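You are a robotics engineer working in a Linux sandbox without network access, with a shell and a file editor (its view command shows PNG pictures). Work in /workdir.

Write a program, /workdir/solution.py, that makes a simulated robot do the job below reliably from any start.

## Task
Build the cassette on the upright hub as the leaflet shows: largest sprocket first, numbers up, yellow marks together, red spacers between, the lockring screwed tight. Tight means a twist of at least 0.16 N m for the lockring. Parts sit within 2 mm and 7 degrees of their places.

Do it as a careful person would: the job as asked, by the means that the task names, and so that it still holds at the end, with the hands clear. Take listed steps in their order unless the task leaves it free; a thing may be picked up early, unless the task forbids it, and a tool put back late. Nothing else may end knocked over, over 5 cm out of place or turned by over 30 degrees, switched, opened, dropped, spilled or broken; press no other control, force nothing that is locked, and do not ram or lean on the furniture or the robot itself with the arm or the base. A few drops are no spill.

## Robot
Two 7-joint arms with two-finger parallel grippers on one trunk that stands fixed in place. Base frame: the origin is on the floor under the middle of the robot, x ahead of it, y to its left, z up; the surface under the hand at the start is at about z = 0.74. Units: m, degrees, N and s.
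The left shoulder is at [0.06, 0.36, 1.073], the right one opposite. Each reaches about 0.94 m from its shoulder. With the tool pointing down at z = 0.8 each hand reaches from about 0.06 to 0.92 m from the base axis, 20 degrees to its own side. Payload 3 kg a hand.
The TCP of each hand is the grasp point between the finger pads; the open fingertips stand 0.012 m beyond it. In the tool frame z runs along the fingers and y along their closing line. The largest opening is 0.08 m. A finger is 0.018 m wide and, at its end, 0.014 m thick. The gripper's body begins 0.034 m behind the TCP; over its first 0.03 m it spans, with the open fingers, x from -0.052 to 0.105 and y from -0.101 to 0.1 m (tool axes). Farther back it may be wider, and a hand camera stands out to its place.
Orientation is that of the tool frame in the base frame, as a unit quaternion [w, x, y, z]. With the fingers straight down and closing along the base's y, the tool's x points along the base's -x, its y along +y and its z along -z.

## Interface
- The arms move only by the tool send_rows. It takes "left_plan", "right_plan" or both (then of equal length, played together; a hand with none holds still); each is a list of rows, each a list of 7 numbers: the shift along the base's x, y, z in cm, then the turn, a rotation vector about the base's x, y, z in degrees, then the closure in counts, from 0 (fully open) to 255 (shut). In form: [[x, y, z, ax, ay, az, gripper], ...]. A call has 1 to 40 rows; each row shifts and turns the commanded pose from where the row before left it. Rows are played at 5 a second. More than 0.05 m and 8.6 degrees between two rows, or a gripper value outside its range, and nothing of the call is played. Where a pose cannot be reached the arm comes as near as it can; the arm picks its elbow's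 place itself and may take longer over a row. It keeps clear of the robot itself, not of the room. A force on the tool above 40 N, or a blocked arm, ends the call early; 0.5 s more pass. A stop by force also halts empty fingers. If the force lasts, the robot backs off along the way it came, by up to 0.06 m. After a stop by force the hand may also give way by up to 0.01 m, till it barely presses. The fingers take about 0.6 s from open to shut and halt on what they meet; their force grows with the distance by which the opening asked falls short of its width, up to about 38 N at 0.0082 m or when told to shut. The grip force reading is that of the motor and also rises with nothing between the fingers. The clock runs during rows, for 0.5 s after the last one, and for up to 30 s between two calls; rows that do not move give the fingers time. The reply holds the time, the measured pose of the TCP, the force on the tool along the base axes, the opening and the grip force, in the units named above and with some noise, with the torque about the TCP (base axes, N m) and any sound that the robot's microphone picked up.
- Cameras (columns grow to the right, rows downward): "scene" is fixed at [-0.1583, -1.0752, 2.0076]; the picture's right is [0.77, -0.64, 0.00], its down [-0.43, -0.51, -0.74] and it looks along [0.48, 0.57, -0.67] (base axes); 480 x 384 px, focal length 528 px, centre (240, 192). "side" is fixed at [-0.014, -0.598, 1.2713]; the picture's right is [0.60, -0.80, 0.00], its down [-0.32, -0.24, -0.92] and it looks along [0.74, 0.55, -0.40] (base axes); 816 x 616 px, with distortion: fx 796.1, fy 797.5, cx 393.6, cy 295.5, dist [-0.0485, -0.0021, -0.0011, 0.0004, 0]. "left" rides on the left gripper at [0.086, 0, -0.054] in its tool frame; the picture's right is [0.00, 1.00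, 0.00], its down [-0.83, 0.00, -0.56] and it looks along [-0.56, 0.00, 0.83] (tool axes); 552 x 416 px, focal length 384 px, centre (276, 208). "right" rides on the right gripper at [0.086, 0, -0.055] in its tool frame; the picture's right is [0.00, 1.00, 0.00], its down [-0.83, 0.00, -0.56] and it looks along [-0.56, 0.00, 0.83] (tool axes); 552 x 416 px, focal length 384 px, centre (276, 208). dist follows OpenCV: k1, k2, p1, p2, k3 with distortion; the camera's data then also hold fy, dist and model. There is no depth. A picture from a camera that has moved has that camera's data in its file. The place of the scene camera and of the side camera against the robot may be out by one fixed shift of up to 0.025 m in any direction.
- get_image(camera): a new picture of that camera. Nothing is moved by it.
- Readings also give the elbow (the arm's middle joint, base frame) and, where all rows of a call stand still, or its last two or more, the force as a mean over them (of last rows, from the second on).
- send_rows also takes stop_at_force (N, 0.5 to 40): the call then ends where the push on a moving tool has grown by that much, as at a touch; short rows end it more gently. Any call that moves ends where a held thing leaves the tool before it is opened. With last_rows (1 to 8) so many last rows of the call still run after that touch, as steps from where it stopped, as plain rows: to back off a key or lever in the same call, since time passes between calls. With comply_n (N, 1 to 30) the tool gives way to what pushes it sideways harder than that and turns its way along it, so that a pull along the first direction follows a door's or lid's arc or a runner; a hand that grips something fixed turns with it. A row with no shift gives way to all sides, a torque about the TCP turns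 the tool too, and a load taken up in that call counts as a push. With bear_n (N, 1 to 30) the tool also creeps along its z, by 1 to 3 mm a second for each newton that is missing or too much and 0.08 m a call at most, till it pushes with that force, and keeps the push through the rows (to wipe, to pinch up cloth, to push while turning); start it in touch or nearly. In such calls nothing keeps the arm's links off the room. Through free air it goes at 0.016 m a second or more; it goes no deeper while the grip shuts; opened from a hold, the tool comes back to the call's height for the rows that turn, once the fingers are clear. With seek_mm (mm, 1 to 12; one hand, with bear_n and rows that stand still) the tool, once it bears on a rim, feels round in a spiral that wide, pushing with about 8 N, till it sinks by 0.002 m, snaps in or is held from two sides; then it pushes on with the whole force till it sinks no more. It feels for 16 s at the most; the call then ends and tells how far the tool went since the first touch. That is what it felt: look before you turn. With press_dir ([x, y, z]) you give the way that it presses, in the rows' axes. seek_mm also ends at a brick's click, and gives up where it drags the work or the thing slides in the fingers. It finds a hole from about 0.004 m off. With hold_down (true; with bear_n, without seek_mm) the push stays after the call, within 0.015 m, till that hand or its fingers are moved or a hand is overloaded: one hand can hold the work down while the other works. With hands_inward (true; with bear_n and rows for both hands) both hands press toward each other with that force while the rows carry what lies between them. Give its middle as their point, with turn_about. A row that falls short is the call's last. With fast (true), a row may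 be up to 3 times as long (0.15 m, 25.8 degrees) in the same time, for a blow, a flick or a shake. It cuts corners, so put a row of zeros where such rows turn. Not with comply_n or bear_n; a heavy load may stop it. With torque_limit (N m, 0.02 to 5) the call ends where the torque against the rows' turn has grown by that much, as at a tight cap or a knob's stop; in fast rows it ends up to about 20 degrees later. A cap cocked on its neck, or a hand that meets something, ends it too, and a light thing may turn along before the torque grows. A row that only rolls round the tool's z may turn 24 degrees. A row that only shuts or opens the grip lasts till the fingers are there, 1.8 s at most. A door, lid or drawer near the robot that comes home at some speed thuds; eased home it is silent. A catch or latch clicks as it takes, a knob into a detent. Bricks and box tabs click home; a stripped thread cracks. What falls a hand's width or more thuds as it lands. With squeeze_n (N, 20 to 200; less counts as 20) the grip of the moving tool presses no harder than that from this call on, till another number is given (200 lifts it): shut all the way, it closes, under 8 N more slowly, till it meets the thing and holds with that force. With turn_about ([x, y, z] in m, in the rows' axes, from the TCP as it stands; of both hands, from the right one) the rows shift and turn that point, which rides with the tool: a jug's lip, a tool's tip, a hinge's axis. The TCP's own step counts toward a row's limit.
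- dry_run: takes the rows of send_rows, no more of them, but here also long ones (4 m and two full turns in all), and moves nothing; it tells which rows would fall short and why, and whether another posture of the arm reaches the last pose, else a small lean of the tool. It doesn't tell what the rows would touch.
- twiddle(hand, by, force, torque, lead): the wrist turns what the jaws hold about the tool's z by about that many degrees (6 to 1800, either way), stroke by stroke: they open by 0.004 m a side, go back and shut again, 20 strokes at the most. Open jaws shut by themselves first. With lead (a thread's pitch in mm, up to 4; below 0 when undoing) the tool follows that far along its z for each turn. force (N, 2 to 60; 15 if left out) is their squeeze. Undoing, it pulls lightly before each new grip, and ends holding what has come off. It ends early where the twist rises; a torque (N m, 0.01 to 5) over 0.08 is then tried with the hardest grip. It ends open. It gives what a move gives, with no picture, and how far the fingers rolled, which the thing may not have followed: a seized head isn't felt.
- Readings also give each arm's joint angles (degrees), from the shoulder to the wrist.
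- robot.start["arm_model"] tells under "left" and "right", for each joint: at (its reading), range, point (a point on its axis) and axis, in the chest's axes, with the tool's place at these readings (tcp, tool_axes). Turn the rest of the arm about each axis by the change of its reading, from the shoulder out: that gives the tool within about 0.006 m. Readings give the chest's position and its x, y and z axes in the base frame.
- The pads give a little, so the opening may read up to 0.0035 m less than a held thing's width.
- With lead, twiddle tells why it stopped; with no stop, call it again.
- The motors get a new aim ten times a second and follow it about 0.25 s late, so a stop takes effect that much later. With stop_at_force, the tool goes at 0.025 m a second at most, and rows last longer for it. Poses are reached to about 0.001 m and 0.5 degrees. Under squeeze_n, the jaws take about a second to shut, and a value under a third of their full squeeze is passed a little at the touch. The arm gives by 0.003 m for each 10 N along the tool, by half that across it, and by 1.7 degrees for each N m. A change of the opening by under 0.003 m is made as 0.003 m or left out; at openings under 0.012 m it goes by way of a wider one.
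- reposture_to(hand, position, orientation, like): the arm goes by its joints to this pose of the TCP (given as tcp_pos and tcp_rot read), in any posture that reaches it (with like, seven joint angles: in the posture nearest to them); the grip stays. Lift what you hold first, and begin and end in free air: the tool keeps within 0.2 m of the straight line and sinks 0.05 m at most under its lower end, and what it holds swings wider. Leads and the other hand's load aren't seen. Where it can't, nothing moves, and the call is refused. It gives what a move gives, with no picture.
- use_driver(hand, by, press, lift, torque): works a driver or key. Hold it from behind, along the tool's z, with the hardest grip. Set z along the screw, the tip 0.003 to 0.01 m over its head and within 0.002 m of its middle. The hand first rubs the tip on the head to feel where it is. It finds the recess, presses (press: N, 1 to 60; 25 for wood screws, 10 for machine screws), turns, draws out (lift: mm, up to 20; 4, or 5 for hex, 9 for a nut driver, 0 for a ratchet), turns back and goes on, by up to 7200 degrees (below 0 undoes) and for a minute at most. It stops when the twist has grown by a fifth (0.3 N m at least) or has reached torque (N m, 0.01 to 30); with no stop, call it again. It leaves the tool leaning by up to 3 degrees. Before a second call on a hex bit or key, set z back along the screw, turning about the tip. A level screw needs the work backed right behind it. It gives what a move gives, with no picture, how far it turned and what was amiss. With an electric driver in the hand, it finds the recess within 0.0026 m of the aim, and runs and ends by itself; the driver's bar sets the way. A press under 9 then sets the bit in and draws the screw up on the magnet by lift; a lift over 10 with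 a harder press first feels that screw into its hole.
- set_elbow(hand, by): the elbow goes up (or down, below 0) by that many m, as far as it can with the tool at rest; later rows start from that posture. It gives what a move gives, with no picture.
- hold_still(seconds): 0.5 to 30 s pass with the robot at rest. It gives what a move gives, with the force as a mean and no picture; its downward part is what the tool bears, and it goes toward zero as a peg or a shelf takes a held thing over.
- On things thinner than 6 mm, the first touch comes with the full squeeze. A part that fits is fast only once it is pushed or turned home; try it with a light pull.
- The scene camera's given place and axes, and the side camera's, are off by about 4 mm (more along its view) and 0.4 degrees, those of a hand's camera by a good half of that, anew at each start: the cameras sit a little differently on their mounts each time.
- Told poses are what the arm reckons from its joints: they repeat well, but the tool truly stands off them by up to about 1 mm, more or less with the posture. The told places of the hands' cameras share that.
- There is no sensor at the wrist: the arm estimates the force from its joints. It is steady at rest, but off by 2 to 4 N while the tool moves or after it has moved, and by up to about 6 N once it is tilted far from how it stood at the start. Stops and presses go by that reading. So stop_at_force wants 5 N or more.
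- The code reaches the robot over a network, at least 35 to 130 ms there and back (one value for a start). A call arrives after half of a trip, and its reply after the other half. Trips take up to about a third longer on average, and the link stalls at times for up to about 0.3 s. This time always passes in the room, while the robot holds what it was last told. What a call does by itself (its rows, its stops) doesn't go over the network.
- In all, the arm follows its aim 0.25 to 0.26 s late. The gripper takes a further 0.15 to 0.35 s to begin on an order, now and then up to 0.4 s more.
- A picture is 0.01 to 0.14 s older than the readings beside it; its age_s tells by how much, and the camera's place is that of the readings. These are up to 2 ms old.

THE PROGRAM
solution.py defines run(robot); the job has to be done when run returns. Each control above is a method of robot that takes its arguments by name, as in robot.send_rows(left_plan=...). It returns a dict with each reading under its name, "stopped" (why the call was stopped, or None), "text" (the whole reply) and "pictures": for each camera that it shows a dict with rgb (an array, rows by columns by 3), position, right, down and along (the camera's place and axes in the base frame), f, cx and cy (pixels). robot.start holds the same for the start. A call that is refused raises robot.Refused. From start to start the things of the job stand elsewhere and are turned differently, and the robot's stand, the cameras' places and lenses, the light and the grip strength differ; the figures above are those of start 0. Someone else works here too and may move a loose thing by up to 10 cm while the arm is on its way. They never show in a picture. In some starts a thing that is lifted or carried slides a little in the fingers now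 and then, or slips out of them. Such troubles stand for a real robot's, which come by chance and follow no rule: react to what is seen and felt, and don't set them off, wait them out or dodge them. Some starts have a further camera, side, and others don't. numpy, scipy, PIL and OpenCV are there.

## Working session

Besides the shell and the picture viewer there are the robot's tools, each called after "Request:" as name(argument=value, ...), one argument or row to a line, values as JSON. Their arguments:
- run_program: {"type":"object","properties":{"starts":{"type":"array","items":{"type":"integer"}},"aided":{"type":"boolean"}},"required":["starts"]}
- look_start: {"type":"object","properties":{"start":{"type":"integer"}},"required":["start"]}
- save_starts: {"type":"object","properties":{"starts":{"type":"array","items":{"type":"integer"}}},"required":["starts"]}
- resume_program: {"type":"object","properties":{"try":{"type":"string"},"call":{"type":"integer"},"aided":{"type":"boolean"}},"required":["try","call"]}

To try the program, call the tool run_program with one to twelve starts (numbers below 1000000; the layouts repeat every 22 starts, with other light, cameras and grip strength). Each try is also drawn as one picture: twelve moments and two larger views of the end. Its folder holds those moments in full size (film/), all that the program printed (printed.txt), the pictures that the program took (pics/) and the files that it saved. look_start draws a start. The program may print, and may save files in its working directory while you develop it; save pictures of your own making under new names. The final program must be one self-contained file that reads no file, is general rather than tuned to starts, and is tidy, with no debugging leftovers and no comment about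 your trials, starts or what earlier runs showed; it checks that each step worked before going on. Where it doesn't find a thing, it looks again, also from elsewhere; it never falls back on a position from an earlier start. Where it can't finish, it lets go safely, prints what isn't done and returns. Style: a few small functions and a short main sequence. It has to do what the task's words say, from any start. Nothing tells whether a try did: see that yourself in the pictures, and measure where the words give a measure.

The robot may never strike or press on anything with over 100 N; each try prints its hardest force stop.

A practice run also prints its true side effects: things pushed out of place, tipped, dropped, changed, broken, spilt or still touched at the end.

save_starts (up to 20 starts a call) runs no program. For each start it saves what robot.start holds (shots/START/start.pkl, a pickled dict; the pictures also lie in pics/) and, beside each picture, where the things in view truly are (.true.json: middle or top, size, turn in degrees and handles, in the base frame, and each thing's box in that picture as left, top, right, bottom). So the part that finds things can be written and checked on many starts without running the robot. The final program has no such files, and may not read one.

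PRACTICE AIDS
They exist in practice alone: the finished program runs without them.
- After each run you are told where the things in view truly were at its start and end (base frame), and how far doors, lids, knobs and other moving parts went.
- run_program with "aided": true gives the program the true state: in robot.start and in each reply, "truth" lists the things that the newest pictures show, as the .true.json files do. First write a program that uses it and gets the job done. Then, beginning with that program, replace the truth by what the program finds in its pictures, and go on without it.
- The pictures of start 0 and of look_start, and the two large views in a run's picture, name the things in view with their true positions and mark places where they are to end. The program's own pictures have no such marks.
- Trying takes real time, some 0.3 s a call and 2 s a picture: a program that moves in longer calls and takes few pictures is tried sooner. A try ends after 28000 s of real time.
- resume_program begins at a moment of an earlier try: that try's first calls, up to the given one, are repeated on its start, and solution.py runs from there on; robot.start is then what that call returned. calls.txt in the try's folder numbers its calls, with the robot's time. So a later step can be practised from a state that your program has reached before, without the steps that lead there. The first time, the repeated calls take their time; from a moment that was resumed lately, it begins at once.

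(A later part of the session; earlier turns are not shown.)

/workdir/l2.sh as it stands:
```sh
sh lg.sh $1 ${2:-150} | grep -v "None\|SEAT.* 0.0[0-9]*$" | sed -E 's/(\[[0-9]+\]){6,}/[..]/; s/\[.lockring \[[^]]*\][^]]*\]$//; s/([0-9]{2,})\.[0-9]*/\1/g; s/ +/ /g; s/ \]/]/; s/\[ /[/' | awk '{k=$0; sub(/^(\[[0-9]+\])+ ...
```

Request:
run_program(
  starts=[14,15,16],
)

```text
start 14: the program ran to its end; ended at 3088 s after 1956 calls; force stops 2, the hardest at 40 N; side effects: none; picture: runs/050_start14/film.png
truly, at the start (base frame, m): cassette sprocket middle [0.83, 0.384, 0.775], turned -64.0 degrees; cassette sprocket middle [0.844, 0.225, 0.775], turned -63.0 degrees; cassette sprocket middle [0.703, 0.401, 0.775], turned -84.0 degrees; cassette sprocket middle [0.712, 0.296, 0.775], turned -100.0 degrees; cassette sprocket middle [0.722, 0.184, 0.775], turned -116.0 degrees; spacer ring middle [0.605, 0.387, 0.775], turned -85.0 degrees; spacer ring middle [0.612, 0.312, 0.775], turned -85.0 degrees; spacer ring middle [0.619, 0.238, 0.775], turned -85.0 degrees; spacer ring middle [0.625, 0.163, 0.775], turned -85.0 degrees; cassette sprocket middle [0.859, -0.196, 0.775], turned -101.0 degrees; cassette sprocket middle [0.851, -0.356, 0.775], turned -99.0 degrees; cassette sprocket middle [0.728, -0.199, 0.775], turned -125.0 degrees; cassette sprocket middle [0.727, -0.339, 0.775], turned -124.0 degrees; spacer ring middle [0.638, -0.152, 0.775], turned -93.0 degrees; spacer ring middle [0.634, -0.227, 0.775], turned -93.0 degrees; spacer ring middle [0.631, -0.302, 0.775], turned -93.0 degrees
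truly, at the end (base frame, m): cassette sprocket middle [0.768, -0.015, 0.865], turned -90.0 degrees; cassette sprocket middle [0.768, -0.015, 0.878], turned -90.0 degrees; cassette sprocket middle [0.807, 0.087, 0.741], turned 142.0 degrees; cassette sprocket middle [0.768, -0.015, 0.886], turned -91.0 degrees; cassette sprocket middle [0.613, -0.067, 0.741], turned -2.0 degrees; spacer ring middle [0.769, -0.015, 0.871], turned -110.0 degrees; spacer ring middle [0.768, -0.015, 0.876], turned -84.0 degrees; spacer ring middle [0.768, -0.015, 0.88], turned -90.0 degrees; spacer ring middle [0.768, -0.015, 0.867], turned -90.0 degrees; cassette sprocket middle [0.768, -0.015, 0.874], turned -90.0 degrees; cassette sprocket middle [0.768, -0.015, 0.869], turned -89.0 degrees; cassette sprocket middle [0.768, -0.015, 0.882], turned -89.0 degrees; cassette sprocket middle [0.768, -0.015, 0.89], turned -91.0 degrees; spacer ring middle [0.768, -0.015, 0.884], turned -91.0 degrees; spacer ring middle [0.768, -0.015, 0.888], turned -80.0 degrees; spacer ring middle [0.768, -0.015, 0.895], turned -94.0 degrees
A part has slipped from the left hand
A part has slipped from the right hand
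A part has slipped from the right hand
A part has slipped from the right hand
A part has slipped from the right hand
A part has slipped from the left hand
A part has slipped from the right hand
A part has slipped from the left hand
A part has slipped from the left hand

start 15: the program ran to its end; ended at 3423 s after 1705 calls; force stops 0; side effects: none; picture: runs/050_start15/film.png
truly, at the start (base frame, m): cassette sprocket middle [0.819, 0.371, 0.775], turned -67.0 degrees; cassette sprocket middle [0.825, 0.211, 0.775], turned -66.0 degrees; cassette sprocket middle [0.693, 0.394, 0.775], turned -87.0 degrees; cassette sprocket middle [0.697, 0.288, 0.775], turned -103.0 degrees; cassette sprocket middle [0.701, 0.176, 0.775], turned -119.0 degrees; spacer ring middle [0.596, 0.385, 0.775], turned -88.0 degrees; spacer ring middle [0.598, 0.31, 0.775], turned -88.0 degrees; spacer ring middle [0.601, 0.235, 0.775], turned -88.0 degrees; spacer ring middle [0.604, 0.16, 0.775], turned -88.0 degrees; cassette sprocket middle [0.869, -0.189, 0.775], turned -99.0 degrees; cassette sprocket middle [0.868, -0.349, 0.775], turned -97.0 degrees; cassette sprocket middle [0.738, -0.198, 0.775], turned -122.0 degrees; cassette sprocket middle [0.743, -0.338, 0.775], turned -122.0 degrees; spacer ring middle [0.647, -0.155, 0.775], turned -91.0 degrees; spacer ring middle [0.646, -0.23, 0.775], turned -91.0 degrees; spacer ring middle [0.645, -0.305, 0.775], turned -91.0 degrees
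truly, at the end (base frame, m): cassette sprocket middle [0.769, 0.035, 0.865], turned -90.0 degrees; cassette sprocket middle [0.768, 0.035, 0.878], turned -90.0 degrees; cassette sprocket middle [0.768, 0.035, 0.895], turned -90.0 degrees; cassette sprocket middle [0.642, 0.056, 0.741], turned -149.0 degrees; cassette sprocket middle [0.711, 0.178, 0.772], turned -109.0 degrees; spacer ring middle [0.768, 0.035, 0.891], turned -96.0 degrees; spacer ring middle [0.768, 0.035, 0.884], turned -92.0 degrees; spacer ring middle [0.768, 0.035, 0.887], turned -132.0 degrees; spacer ring middle [0.768, 0.035, 0.893], turned -86.0 degrees; cassette sprocket middle [0.769, 0.035, 0.874], turned -90.0 degrees; cassette sprocket middle [0.768, 0.035, 0.869], turned -90.0 degrees; cassette sprocket middle [0.768, 0.035, 0.882], turned -89.0 degrees; cassette sprocket middle [0.768, 0.035, 0.889], turned -90.0 degrees; spacer ring middle [0.768, 0.035, 0.876], turned -84.0 degrees; spacer ring middle [0.768, 0.035, 0.871], turned -90.0 degrees; spacer ring middle [0.768, 0.035, 0.88], turned -76.0 degrees
A part has slipped from the left hand
A part has slipped from the left hand
A part has slipped from the left hand
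A part has slipped from the right hand
A part has slipped from the left hand
A part has slipped from the left hand

start 16: the program ran to its end; ended at 3797 s after 1900 calls; force stops 3, the hardest at 40 N; side effects: none; picture: runs/050_start16/film.png
truly, at the start (base frame, m): cassette sprocket middle [0.87, 0.392, 0.775], turned -69.0 degrees; cassette sprocket middle [0.868, 0.232, 0.775], turned -69.0 degrees; cassette sprocket middle [0.746, 0.422, 0.775], turned -90.0 degrees; cassette sprocket middle [0.744, 0.316, 0.775], turned -106.0 degrees; cassette sprocket middle [0.743, 0.204, 0.775], turned -122.0 degrees; spacer ring middle [0.648, 0.418, 0.775], turned -91.0 degrees; spacer ring middle [0.647, 0.343, 0.775], turned -91.0 degrees; spacer ring middle [0.646, 0.268, 0.775], turned -91.0 degrees; spacer ring middle [0.644, 0.193, 0.775], turned -91.0 degrees; cassette sprocket middle [0.825, -0.228, 0.775], turned -90.0 degrees; cassette sprocket middle [0.849, -0.386, 0.775], turned -88.0 degrees; cassette sprocket middle [0.697, -0.257, 0.775], turned -113.0 degrees; cassette sprocket middle [0.724, -0.395, 0.775], turned -113.0 degrees; spacer ring middle [0.6, -0.229, 0.775], turned -81.0 degrees; spacer ring middle [0.611, -0.303, 0.775], turned -81.0 degrees; spacer ring middle [0.622, -0.377, 0.775], turned -81.0 degrees
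truly, at the end (base frame, m): cassette sprocket middle [0.768, -0.015, 0.865], turned -91.0 degrees; cassette sprocket middle [0.768, -0.015, 0.878], turned -89.0 degrees; cassette sprocket middle [0.644, -0.063, 0.744], turned -2.0 degrees; cassette sprocket middle [0.768, -0.015, 0.886], turned -91.0 degrees; cassette sprocket middle [0.657, -0.075, 0.743], turned 24.0 degrees; spacer ring middle [0.768, -0.015, 0.871], turned -71.0 degrees; spacer ring middle [0.768, -0.015, 0.876], turned -88.0 degrees; spacer ring middle [0.768, -0.015, 0.88], turned -86.0 degrees; spacer ring middle [0.768, -0.015, 0.867], turned -71.0 degrees; cassette sprocket middle [0.768, -0.015, 0.874], turned -89.0 degrees; cassette sprocket middle [0.768, -0.015, 0.869], turned -89.0 degrees; cassette sprocket middle [0.768, -0.015, 0.882], turned -89.0 degrees; cassette sprocket middle [0.652, -0.06, 0.741], turned -14.0 degrees; spacer ring middle [0.768, -0.015, 0.888], turned -85.0 degrees; spacer ring middle [0.768, -0.015, 0.891], turned -89.0 degrees; spacer ring middle [0.768, -0.015, 0.884], turned -84.0 degrees
A part has slipped from the left hand
A part has slipped from the right hand
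A part has slipped from the right hand
A part has slipped from the left hand
A part has slipped from the left hand
A part has slipped from the right hand
A part has slipped from the left hand
A part has slipped from the right hand
```

```bash
cd /workdir && ls runs | tail -8 && cat l3.sh && sh l3.sh 050_start14 | head -120
```

```text
048_start34
048_start35
049_start12
049_start13
049_start14
050_start14
050_start15
050_start16
sh l2.sh $1 130 | awk '/DROP|left the tool|SETBACK|GAVE/{f=1} f{print} /SEAT/{ if (f && $NF>0.5 && ($5+0)<2) f=0 }' | grep -v "^grip\|^SLIP\|did not finish\|^ suspect\|inspect.* 0\.[0-5][0-9]* \(\[.*\)\?$" | sed -E 's/\[\.\.\]survey missing (\[[^]]*\]).*/miss \1/; s/stopped in row [0-9]* \([a-z]* hand\): //' | cut -c1-100
DROP left [728 203 820] 119 t177@-61
[113][114][115]survey missing ['S18'] 
[116]inspect S18 [718 259 769] 173 t24@-76 1.0 [85]
===== S18 [718 259 769] 173 t24@-76
[117]inspect S18 [718 259 769] 173 t24@-76 1.0 [84]
fallen grip [718 260 774] 104 t180@0 hits 0 0
 gripped 0.0772 0.0779
 set down [1.5 -1.3 -0.44]
[118]inspect S18 [611 -60 746] -113 t7.5@86 1.0 [93]
fallen grip [611 -59 754] -116 t172@63 hits 0 0
 gripped 0.0774 0.0779
 set down [0.68 -0.73 -5.3]
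[119]inspect S18 [612 29 742] -174 t0.1@-99 1.0 [84]
[120]take S18 [611 30 741] -175 t0.3@-110 1.0
 gripped 0.0772
 right t=1157 [634 22 881] F[-0.3, 1.1, -0.6] w0.0274 the held thing left the tool
[126][127][128]survey missing [] ['S18 [606 28 744] 179 t0.1@110', 'lockring [668 -1.1 748] yaw -0.0
===== S18 [606 28 744] 179 t0.1@110
[129]inspect S18 [605 27 743] 179 t0.1@84 1.0 [86]
[130]take S18 [603 27 741] 179 t0.3@-129 1.0
 gripped 0.0772
 right t=1236 [602 27 782] F[1.6, 1.5, -0.2] w0.0673 the held thing left the tool
[136][137][138]survey missing [] ['S18 [604 25 744] 176 t0.1@54', 'lockring [668 1.0 748] yaw 0.1 ti
===== S18 [604 25 744] 176 t0.1@54
[139]inspect S18 [603 24 742] 176 t0.1@-58 1.0 [86]
[140]take S18 [601 25 741] 175 t0.3@-133 1.0
 gripped 0.077
 reached [0.11 0.56 -6.0] 0.0 t0.5@-114 release -0.015
[143]SEAT S18 [-0.18 -0.35 0.55] -0.1 t0.2 -124 0.74
DROP right [659 -187 864] -2.7 t179@-118
[150][151][152]survey missing ['spacer'] 
[153]inspect spacer [626 -376 778] 0.0 t1.6@11 1.0 
[154]inspect spacer [630 -301 778] -0.0 t1.9@13 1.0 
[155]inspect spacer [620 -215 769] 16 t57@140 0.8917 
[156]twins [620 -215 770] 16 t57@139 0.93 [ 623 -217 768] yaw -162 tilt 53@-42 0.96
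===== spacer [623 -217 768] -162 t53@-42
[157]inspect spacer [620 -215 769] 16 t57@140 0.925 
[158]twins [620 -215 769] 17 t57@140 0.93 [ 623 -217 773] yaw -161 tilt 58@-40 0.80
fallen grip [621 -215 777] 139 t180@0 hits 0 0
 gripped 0.0401 0.041
 set down [1.6 0.07 -2.6]
[159]inspect spacer [620 -55 743] 0.0 t1.2@-62 1.0 
[160]take spacer [620 -55 743] -180 t0.5@-58 0.8583
SETBACK something is in the way of the fingers
[166][167][168]survey missing [] ['spacer [621 -54 743] -87 t0.3@94', 'lockring [668 -1.4 748] yaw -
===== spacer [621 -54 743] -87 t0.3@94
[169]inspect spacer [620 -54 743] -0.0 t1.8@1 1.0 
fallen grip [620 -54 750] 158 t180@0 hits 0 0
 right t=1564 [620 -54 752] F[-0.1, 1.0, 1.2] w0.0502 the force on the tool passed its limi
 gripped 0.0376 0.041
 set down [0.95 0.03 0.35]
[170]inspect spacer [617 50 744] -0.0 t0.7@-145 1.0 
[171]take spacer [615 51 742] -180 t0.2@-113 0.825
 gripped 0.0372
 right t=1621 [615 52 752] F[-0.2, 1.7, 0.4] w0.0457 the force on the tool passed its limit 
 gripped 0.0403
 reached [-0.36 0.06 -5.0] 0.3 t0.1@68 release -0.0118
[176]SEAT spacer [-0.06 0.39 -0.28] 0.1 t1.7 138 0.88
DROP right [742 -208 850] -15 t179@-116
[184][185][186]survey missing [] ['S16 [738 -252 753] 154 t0.2@90', 'lockring [668 0.76 748] yaw 0.1
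===== S16 [738 -252 753] 154 t0.2@90
[187]inspect S16 [737 -252 752] 154 t0.4@-171 0.9922 [72]
[188]take S16 [737 -252 752] 154 t0.2@11 0.981
 gripped 0.0687
 reached [0.18 -0.15 -3.9] 0.2 t0.0@140 release -0.0108
 reached [0.09 0.35 -5.4] -0.1 t0.5@-35 release -0.0108
[195]SEAT S16 [0.29 -0.3 0.92] -0.3 t0.3 -152 0.73
DROP left [737 118 889] 108 t177@-73
[209][210][211]survey missing [] ['S14 [731 134 755] 155 t0.8@-90', 'lockring [668 -1.5 748] yaw -0.
===== S14 [731 134 755] 155 t0.8@-90
[212]inspect S14 [731 134 752] 155 t0.6@113 1.0 [89]
fallen grip [731 134 760] 68 t180@0 hits 0 0
 gripped 0.0607 0.0619
 set down [-0.1 0.16 10]
[213]inspect S14 [611 -66 742] -92 t0.1@-101 0.9911 [65]
[214]take S14 [611 -66 741] -92 t0.4@-50 0.9844
SETBACK something is in the way of the fingers
[220][221][222]survey missing [] ['S14 [615 -62 748] -92 t0.3@-131', 'lockring [669 -1.5 748] yaw -0
===== S14 [615 -62 748] -92 t0.3@-131
[223]inspect S14 [611 -65 742] -92 t0.5@-111 0.9911 [68]
fallen grip [611 -65 749] 159 t180@0 hits 0 0
SETBACK something is in the way of the fingers
[229][230][231]survey missing [] ['S14 [616 -60 750] -92 t0.5@-132', 'lockring [668 -1.4 748] yaw -0
===== S14 [616 -60 750] -92 t0.5@-132
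[232]inspect S14 [611 -65 742] -92 t0.4@-91 0.9911 [71]
fallen grip [611 -65 750] -158 t180@0 hits 0 0
SETBACK something is in the way of the fingers
[238][239][240]survey missing [] ['S14 [616 -61 748] -92 t0.2@-130', 'lockring [669 0.85 748] yaw 0.
===== S14 [616 -61 748] -92 t0.2@-130
[241]inspect S14 [611 -66 742] -92 t0.6@-103 0.9911 [69]
fallen grip [613 -65 750] 9.4 t172@9 hits 0 0
GAVE UP S14 something is in the way of the fingers
===== spacer [630 -300 776] -0.0 t0.4@-70
[242]take spacer [630 -300 777] 180 t0.9@166 0.7583
 gripped 0.0398
DROP right [630 -300 815] 0.1 t179@-180
[248][249][250]survey missing [] 
===== spacer [627 -299 778] 0.0 t1.5@117
[251]take spacer [628 -300 777] -180 t1.3@175 0.7667
 gripped 0.0398
 reached [-0.78 -0.08 -1.3] 0.2 t0.3@-49 release -0.0029
 reached [0.13 0.22 -4.7] -0.2 t0.4@144 release -0.0029
[258]SEAT spacer [-0.3 -0.01 -1.4] -0.0 t1.1 116 0.97
DROP left [768 -15 917] -13 t176@-9
[266][267][268]survey missing [] ['S12 [777 89 744] 54 t0.1@-97', 'lockring [668 -1.4 748] yaw -0.0 
===== S12 [777 89 744] 54 t0.1@-97
[269]inspect S12 [777 88 743] 54 t1.1@-146 1.0 [49]
fallen grip [776 85 752] 78 t164@-101 hits 0 0
[270]inspect S12 [780 87 744] 54 t1.4@-146 1.0 [46]
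fallen grip [779 85 753] 78 t164@-101 hits 0 0
[271]inspect S12 [789 87 744] 53 t0.4@-92 1.0 [55]
fallen grip [787 85 753] 65 t164@-115 hits 0 0
[272]inspect S12 [791 87 744] 53 t0.5@170 1.0 [50]
fallen grip [791 89 753] 102 t140@-78 hits 0 6
[278][279][280]survey missing [] ['S12 [794 92 749] -6.3 t0.6@-102', 'lockring [668 0.59 748] yaw 0.
===== S12 [794 92 749] -6.3 t0.6@-102
[281]inspect S12 [791 87 744] 53 t0.3@-30 1.0 [48]
fallen grip [791 85 753] 82 t164@-98 hits 0 0
[282]inspect S12 [800 87 743] 52 t0.3@-129 1.0 [51]
fallen grip [800 89 753] 96 t140@-84 hits 0 0
```

```bash
cd /workdir && wc -l src/*.py && cat src/a_geometry.py src/b_vision.py
```

```text
   98 src/a_geometry.py
  233 src/b_vision.py
  245 src/c_hand.py
  257 src/d_find.py
  310 src/e_pick.py
  183 src/f_fit.py
   79 src/g_main.py
   36 src/z_dev.py
 1441 total
"""Builds the cassette on the upright hub and screws the lockring tight.

Sprockets that are wider than the jaws are tipped on their posts and pinched by their faces;
the other parts are taken across their diameter. Every part is measured before it is gripped,
again over the hub, and once more on the stack. Lengths are in m, angles in degrees.
"""
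from collections import Counter
from contextlib import suppress
from itertools import product

import cv2
import numpy as np
from scipy.ndimage import map_coordinates, maximum_filter1d
from scipy.optimize import least_squares
from scipy.spatial.transform import Rotation

TEETH = (28, 26, 24, 22, 20, 18, 16, 14, 12)
UP = np.array([0.0, 0.0, 1.0])
FINGERTIP = 0.012       # how far the fingers reach beyond the TCP
WIDE_OPEN = 0.08
SPLINE_RADIUS = 0.0173
AXLE_RISE = 0.0026      # the axle's end stands this far over the splines
FIRST_SEAT = 0.0374     # and this far over the shoulder that bears the stack
PINCH_PITCH = 62        # how steeply the fingers point down when they take a sprocket by its faces


class Setback(Exception):
    """A step did not work out."""


# ---------------------------------------------------------------- geometry

def sin(angle):
    return np.sin(np.radians(angle))


def cos(angle):
    return np.cos(np.radians(angle))


def wrap(angle):
    return (angle + 180) % 360 - 180


def heading(angle):
    """Level unit vector(s) at this azimuth."""
    return np.stack([cos(angle), sin(angle), np.zeros_like(angle, float)], -1)


def circle(radius):
    return radius * heading(np.arange(0, 360, 10))


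def apart(one, other):
    """The distance of two points as seen from above."""
    return np.linalg.norm((one - other)[..., :2], axis=-1)


def azimuth(vector):
    return np.degrees(np.arctan2(vector[1], vector[0]))


def turn(axis, angle):
    return Rotation.from_rotvec(np.asarray(axis, float) * angle, degrees=True)


def frame(y, z):
    return Rotation.from_matrix(np.column_stack([np.cross(y, z), y, z]))


class Pose:
    """A place and an orientation. A part's origin is the middle of its top face, x its mark."""

    def __init__(self, at, rot=Rotation.identity()):
        self.at, self.rot = np.array(at, float), rot
        self.x, self.y, self.z = rot.as_matrix().T
        self.tilt = np.degrees(np.arccos(np.clip(self.z[2], -1, 1)))

    def __matmul__(self, other):
        return Pose(self.place(other.at), self.rot * other.rot)

    def __add__(self, shift):
        return Pose(self.at + shift, self.rot)

    def __sub__(self, shift):
        return Pose(self.at - shift, self.rot)

    def inv(self):
        return Pose(-self.rot.inv().apply(self.at), self.rot.inv())

    def place(self, points):
        return self.at + np.asarray(points) @ self.rot.as_matrix().T

    def turned(self, axis, angle, about=None):
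        about, rot = self.at if about is None else about, turn(axis, angle)
        return Pose(about + rot.apply(self.at - about), rot * self.rot)


# ---------------------------------------------------------------- pictures

class View:
    """A hand camera's picture, with the camera's place corrected by its measured mount."""

    def __init__(self, picture, mount, hub=None):
        self.hub = hub
        axes = np.column_stack([picture['right'], picture['down'], picture['along']])
        self.told = Pose(picture['position'], Rotation.from_matrix(axes))
        self.focal, self.middle = picture['f'], np.array([picture['cx'], picture['cy']]) - 0.5
        red, green, blue = cv2.split(cv2.GaussianBlur(np.float32(picture['rgb']), (0, 0), 0.6))
        light = (red + green + blue) / 3
        self.shades = {'light': light, 'dark': -light, 'red': np.maximum(red - 1.3 * green, 0), 'blue': blue - red,
                       'yellow': np.maximum(np.minimum(red, green) - 1.4 * blue, 0),
                       'steel': light - 2 * np.maximum(green - (red + blue) / 2 - 0.08 * light, 0),
                       'not green': 200 * np.minimum(red + blue - 2 * green, 0) / (light + 10)}
        self.size = np.array(red.shape[::-1])
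        self.set_mount(mount)

    def set_mount(self, mount):
        camera = self.told @ Pose(mount[:3], Rotation.from_rotvec(mount[3:6]))
        self.at, self.axes = camera.at, camera.rot.as_matrix()

    def project(self, points):
        seen = (points - self.at) @ self.axes
        return self.middle + self.focal * seen[..., :2] / np.maximum(seen[..., 2:], 1e-3)

    def slope(self, points, normals):
        """Pixels by which the points' images move along the normals, per metre of shift."""
        seen = (points - self.at) @ self.axes
        depthward = -np.sum(normals * seen[:, :2], 1) / seen[:, 2]
        return (self.focal / seen[:, 2:] * np.c_[normals, depthward]) @ self.axes.T

    def sample(self, shade, points):
        pixels = self.project(points)
        return map_coordinates(self.shades[shade], [pixels[..., 1], pixels[..., 0]], order=1, mode='nearest')

    def shows(self, points):
        pixels = self.project(points)
        return np.all((pixels > 4) & (pixels < self.size - 5), -1)

    def behind_hub(self, points):
        if self.hub is None:
            return np.zeros(len(points), bool)
        start, ray = points - self.hub.at + UP * AXLE_RISE, self.at - points
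        nearest = -np.sum(start[:, :2] * ray[:, :2], 1) / np.sum(ray[:, :2] ** 2, 1)
        passing = start + ray * np.minimum(np.maximum(nearest, 0), -start[:, 2] / ray[:, 2])[:, None]
        return (start[:, 2] < 0) & (np.hypot(passing[:, 0], passing[:, 1]) < SPLINE_RADIUS)


def mm_grid(half):
    """Points one millimetre apart on a square in the plane z = 0."""
    steps = np.arange(-round(half * 1000), round(half * 1000) + 1) / 1000
    x, y = np.meshgrid(steps, steps)
    return np.stack([x, y, 0 * x], -1)


def band(radii, inner, outer):
    inside = (radii >= inner) & (radii <= outer)
    return inside / inside.sum()


def arc(radius, first, last, count, outward):
    """Edge points on a circle, with the directions that point out of the material."""
    radial = heading(np.linspace(first, last, count))
    return np.c_[radius * radial, outward * radial]


class Ring:
    """A flat round part, known by one shade that sets it off from what lies round it."""

    def __init__(self, name, shade, bore, radius, thickness):
        self.name, self.shade, self.bore, self.radius, self.thickness = name, shade, bore, radius, thickness
        self.outline, self.is_wide = self.draw_outline(), 2 * radius > WIDE_OPEN
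        grid = mm_grid(radius + 0.006)
        self.kernel = self.draw_kernel(np.hypot(grid[..., 0], grid[..., 1]), azimuth(grid.transpose(2, 0, 1)))

    def draw_outline(self):
        circles = [(self.radius, 1), (self.bore, -1)] if self.bore else [(self.radius, 1)]
        return np.vstack([arc(radius, 0, 354, 60, outward) for radius, outward in circles])

    def draw_kernel(self, radii, angles):
        around = band(radii, self.radius + 0.002, self.radius + 0.005)
        if self.bore:
            around = (around + band(radii, self.bore - 0.006, self.bore - 0.002)) / 2
        return band(radii, self.bore, self.radius) - around

    def response(self, flat):
        return cv2.filter2D(flat, -1, np.float32(self.kernel), borderType=cv2.BORDER_REPLICATE)

    def orient(self, view, pose, response):
        return pose


class Sprocket(Ring):
    """A toothed plate, known by the number of its teeth and turned by its yellow mark."""

    def __init__(self, teeth):
        self.teeth, self.pitch_radius = teeth, 0.00635 / sin(180 / teeth)
        super().__init__(f'sprocket {teeth}', 'steel', 0.0175, self.pitch_radius + 0.0024, 0.0016)

    def draw_outline(self):
        seat, flank = np.array([10, 30, 50]), np.array([0.0005, 0.0017, 0.0029, 0.0041])
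        roller = np.array([self.pitch_radius, 0, 0])
        tip = self.pitch_radius + 0.0033
        half = np.vstack([np.c_[roller + 0.004 * heading(180 - seat), heading(-seat)],
                          np.c_[roller + 0.004 * heading(114) + np.outer(flank, heading(24)), np.tile(heading(-66), (4, 1))],
                          np.r_[tip * heading(180 / self.teeth - 0.017 / tip), heading(180 / self.teeth)]])
        gap = np.vstack([half, half * [1, -1, 1, 1, -1, 1]]).reshape(-1, 3)
        edges = [turn(UP, 90 + 360 * k / self.teeth).apply(gap).reshape(-1, 6) for k in range(self.teeth)]
        rim = self.pitch_radius - (0.0097 if self.teeth > 20 else 0.0087)
        for window in range(60, 360, 60) if self.teeth >= 20 else ():
            edges += [arc(0.0245, window - 16, window + 16, 8, 1), arc(rim, window - 17, window + 17, 10, -1)]
            for side in (-1, 1):
                spoke = np.outer(np.linspace(0.0265, rim - 0.002, 4), heading(window + side * 20.85))
                edges.append(np.c_[spoke, np.tile(heading(window - side * 69.15), (4, 1))])
        return np.vstack(edges)

    def draw_kernel(self, radii, angles):
        teeth = band(radii, self.pitch_radius - 0.003, self.pitch_radius + 0.002)
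        return -teeth * np.exp(1j * self.teeth * np.radians(angles - 90))

    def response(self, flat):
        real, imaginary = (cv2.filter2D(flat, -1, np.float32(part), borderType=cv2.BORDER_REPLICATE)
                           for part in (self.kernel.real, self.kernel.imag))
        return real + 1j * imaginary

    def yellowness(self, view, pose, turns):
        radii = np.linspace(0.0175, min(0.023, self.pitch_radius - 0.0055), 4)
        patches = heading(np.add.outer(turns, np.linspace(-9, 9, 7)))[:, :, None] * radii[:, None]
        return view.sample('yellow', pose.place(patches)).mean((1, 2))

    def orient(self, view, pose, response):
        turns = (np.degrees(np.angle(response)) + 360 * np.arange(self.teeth)) / self.teeth
        yellow = self.yellowness(view, pose, turns)
        yellow[np.abs(wrap(turns)).argmin()] += 15      # a hidden mark is taken to be where it was expected
        return pose.turned(pose.z, turns[yellow.argmax()])


SPROCKETS = [Sprocket(teeth) for teeth in TEETH]
SPACER = Ring('spacer', 'red', 0.0176, 0.0205, 0.00256)
LOCKRING = Ring('lockring', 'not green', 0, 0.0202, 0.004)
LOCKRING_ON_STEEL = Ring('lockring', 'dark', 0, 0.0202, 0.004)
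AXLE = Ring('axle', 'light', 0, 0.0085, 0)
ORDER = [part for sprocket in SPROCKETS for part in (sprocket, SPACER)][:-1]


def matches(view, part, plane, reach, count=1, contrast=None):
    """The likeliest poses of the part within reach of the plane's origin, with their scores.

    With a limit to the contrast, a dull part counts for as much as a shiny one.
    """
    grid = mm_grid(reach + part.radius + 0.006)
    points = plane.place(grid)
    flat = view.sample(part.shade, points)
    response = part.response(np.minimum(flat, np.percentile(view.shades[part.shade], 25) + contrast) if contrast else flat)
    score = np.abs(response) if np.iscomplexobj(response) else response.copy()
    score *= view.shows(points) & (np.linalg.norm(grid, axis=-1) <= reach)
    found = []
    for _ in range(count):
        best = np.unravel_index(score.argmax(), score.shape)
        found.append((score[best], part.orient(view, Pose(points[best], plane.rot), response[best])))
        score[np.linalg.norm(grid - grid[best], axis=-1) < part.radius] = 0
    return found


def find_edges(view, part, pose, reach):
    """Looks along the outline's normals for edges: points, image normals, offsets in pixels."""
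    points, outward = pose.place(part.outline[:, :3]), pose.rot.apply(part.outline[:, 3:])
    to_camera = view.at - points
    wall_shows = np.sum(to_camera * outward, 1) > 0.05 * np.linalg.norm(to_camera, axis=1)
    points = points - np.outer(wall_shows, pose.z) * part.thickness
    usable = view.shows(points) & ~view.behind_hub(points) & ~(wall_shows & isinstance(part, Sprocket))
    points, outward = points[usable], outward[usable]
    pixels = view.project(points)
    along = view.project(points + 1e-4 * np.cross(pose.z, outward)) - pixels
    normals = along[:, ::-1] * [-1, 1] / (np.linalg.norm(along, axis=1, keepdims=True) + 1e-12)
    normals *= np.sign(np.sum(normals * (view.project(points + 1e-4 * outward) - pixels), 1))[:, None]
    steps = np.arange(-reach - 1, reach + 1.01, 0.25)
    lines = pixels[:, None] + normals[:, None] * steps[:, None]
    profile = map_coordinates(view.shades[part.shade], [lines[..., 1], lines[..., 0]], order=1, mode='nearest')
    drop = profile[:, :-4] - profile[:, 4:]
    if isinstance(part, Sprocket):
        drop *= np.sign(profile[:, :1] - profile[:, -1:])
    peak, row = drop[:, 2:-2].argmax(1) + 2, np.arange(len(drop))
    before, at, after = drop[row, peak - 2], drop[row, peak], drop[row, peak + 2]
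    offsets = steps[peak + 2] + 0.5 * np.clip(0.5 * (before - after) / (before - 2 * at + after - 1e-9), -1, 1)
    return points, normals, np.where(at > 5, offsets, 50)


def refine(view, part, pose, play, lean):
    """Fits the outline to the picture: the pose, and the share of the outline that agrees.

    play and lean tell how well the height and the tilt are known beforehand. The seventh unknown
    is the amount by which blur swells the part's image.
    """
    spread = np.r_[0.01, 0.01, play, np.radians([lean, lean, 5]), 0.3]
    moved, misfit = np.zeros(7), np.zeros(0)
    for reach in (6, 5, 4, 3, 2, 2, 1.5, 1.5):
        points, normals, offsets = find_edges(view, part, pose, reach)
        offsets, slope = offsets - moved[6], view.slope(points, normals)
        jacobian, step = np.c_[slope, np.cross(points - pose.at, slope), np.ones(len(points))], np.zeros(7)
        for _ in range(4):
            weights = 1 / ((0.2 * reach) ** 2 + (offsets - jacobian @ step) ** 2)
            step = np.linalg.solve(jacobian.T @ (jacobian * weights[:, None]) + np.diag(spread ** -2),
                                   jacobian.T @ (weights * offsets) - moved / spread ** 2)
        moved, misfit = moved + step, offsets - jacobian @ step
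        pose = Pose(pose.at + step[:3], Rotation.from_rotvec(step[3:6]) * pose.rot)
    return pose, np.sum(np.abs(misfit) < 0.6) / max(len(misfit), 0.3 * len(part.outline))


def best_fit(fits):
    return max(fits, key=lambda fit: fit[1])


def measure(view, part, planes, reach=0.012, play=0.003, lean=4):
    """The best fit of the part near any of the planes: its pose and its quality."""
    found = sorted((matches(view, part, plane, reach)[0] for plane in planes), key=lambda match: -match[0])
    return best_fit(refine(view, part, pose, play, lean) for _, pose in found[:3])


def slants(at):
    """Planes through a point: the level one, and leaning ones all round."""
    return [Pose(at)] + [Pose(at).turned(heading(side), tilt) for tilt in (12, 20, 27, 34, 45, 55, 65)
                         for side in np.arange(0, 360, 7 / sin(tilt))]


def follow(view, part, expected, reach):
    """Like measure, for a part that is most likely just where the first plane puts it."""
    near, far = refine(view, part, expected[0], 0.003, 4), measure(view, part, expected, reach)
    return near if near[1] > far[1] + 0.05 else far
```

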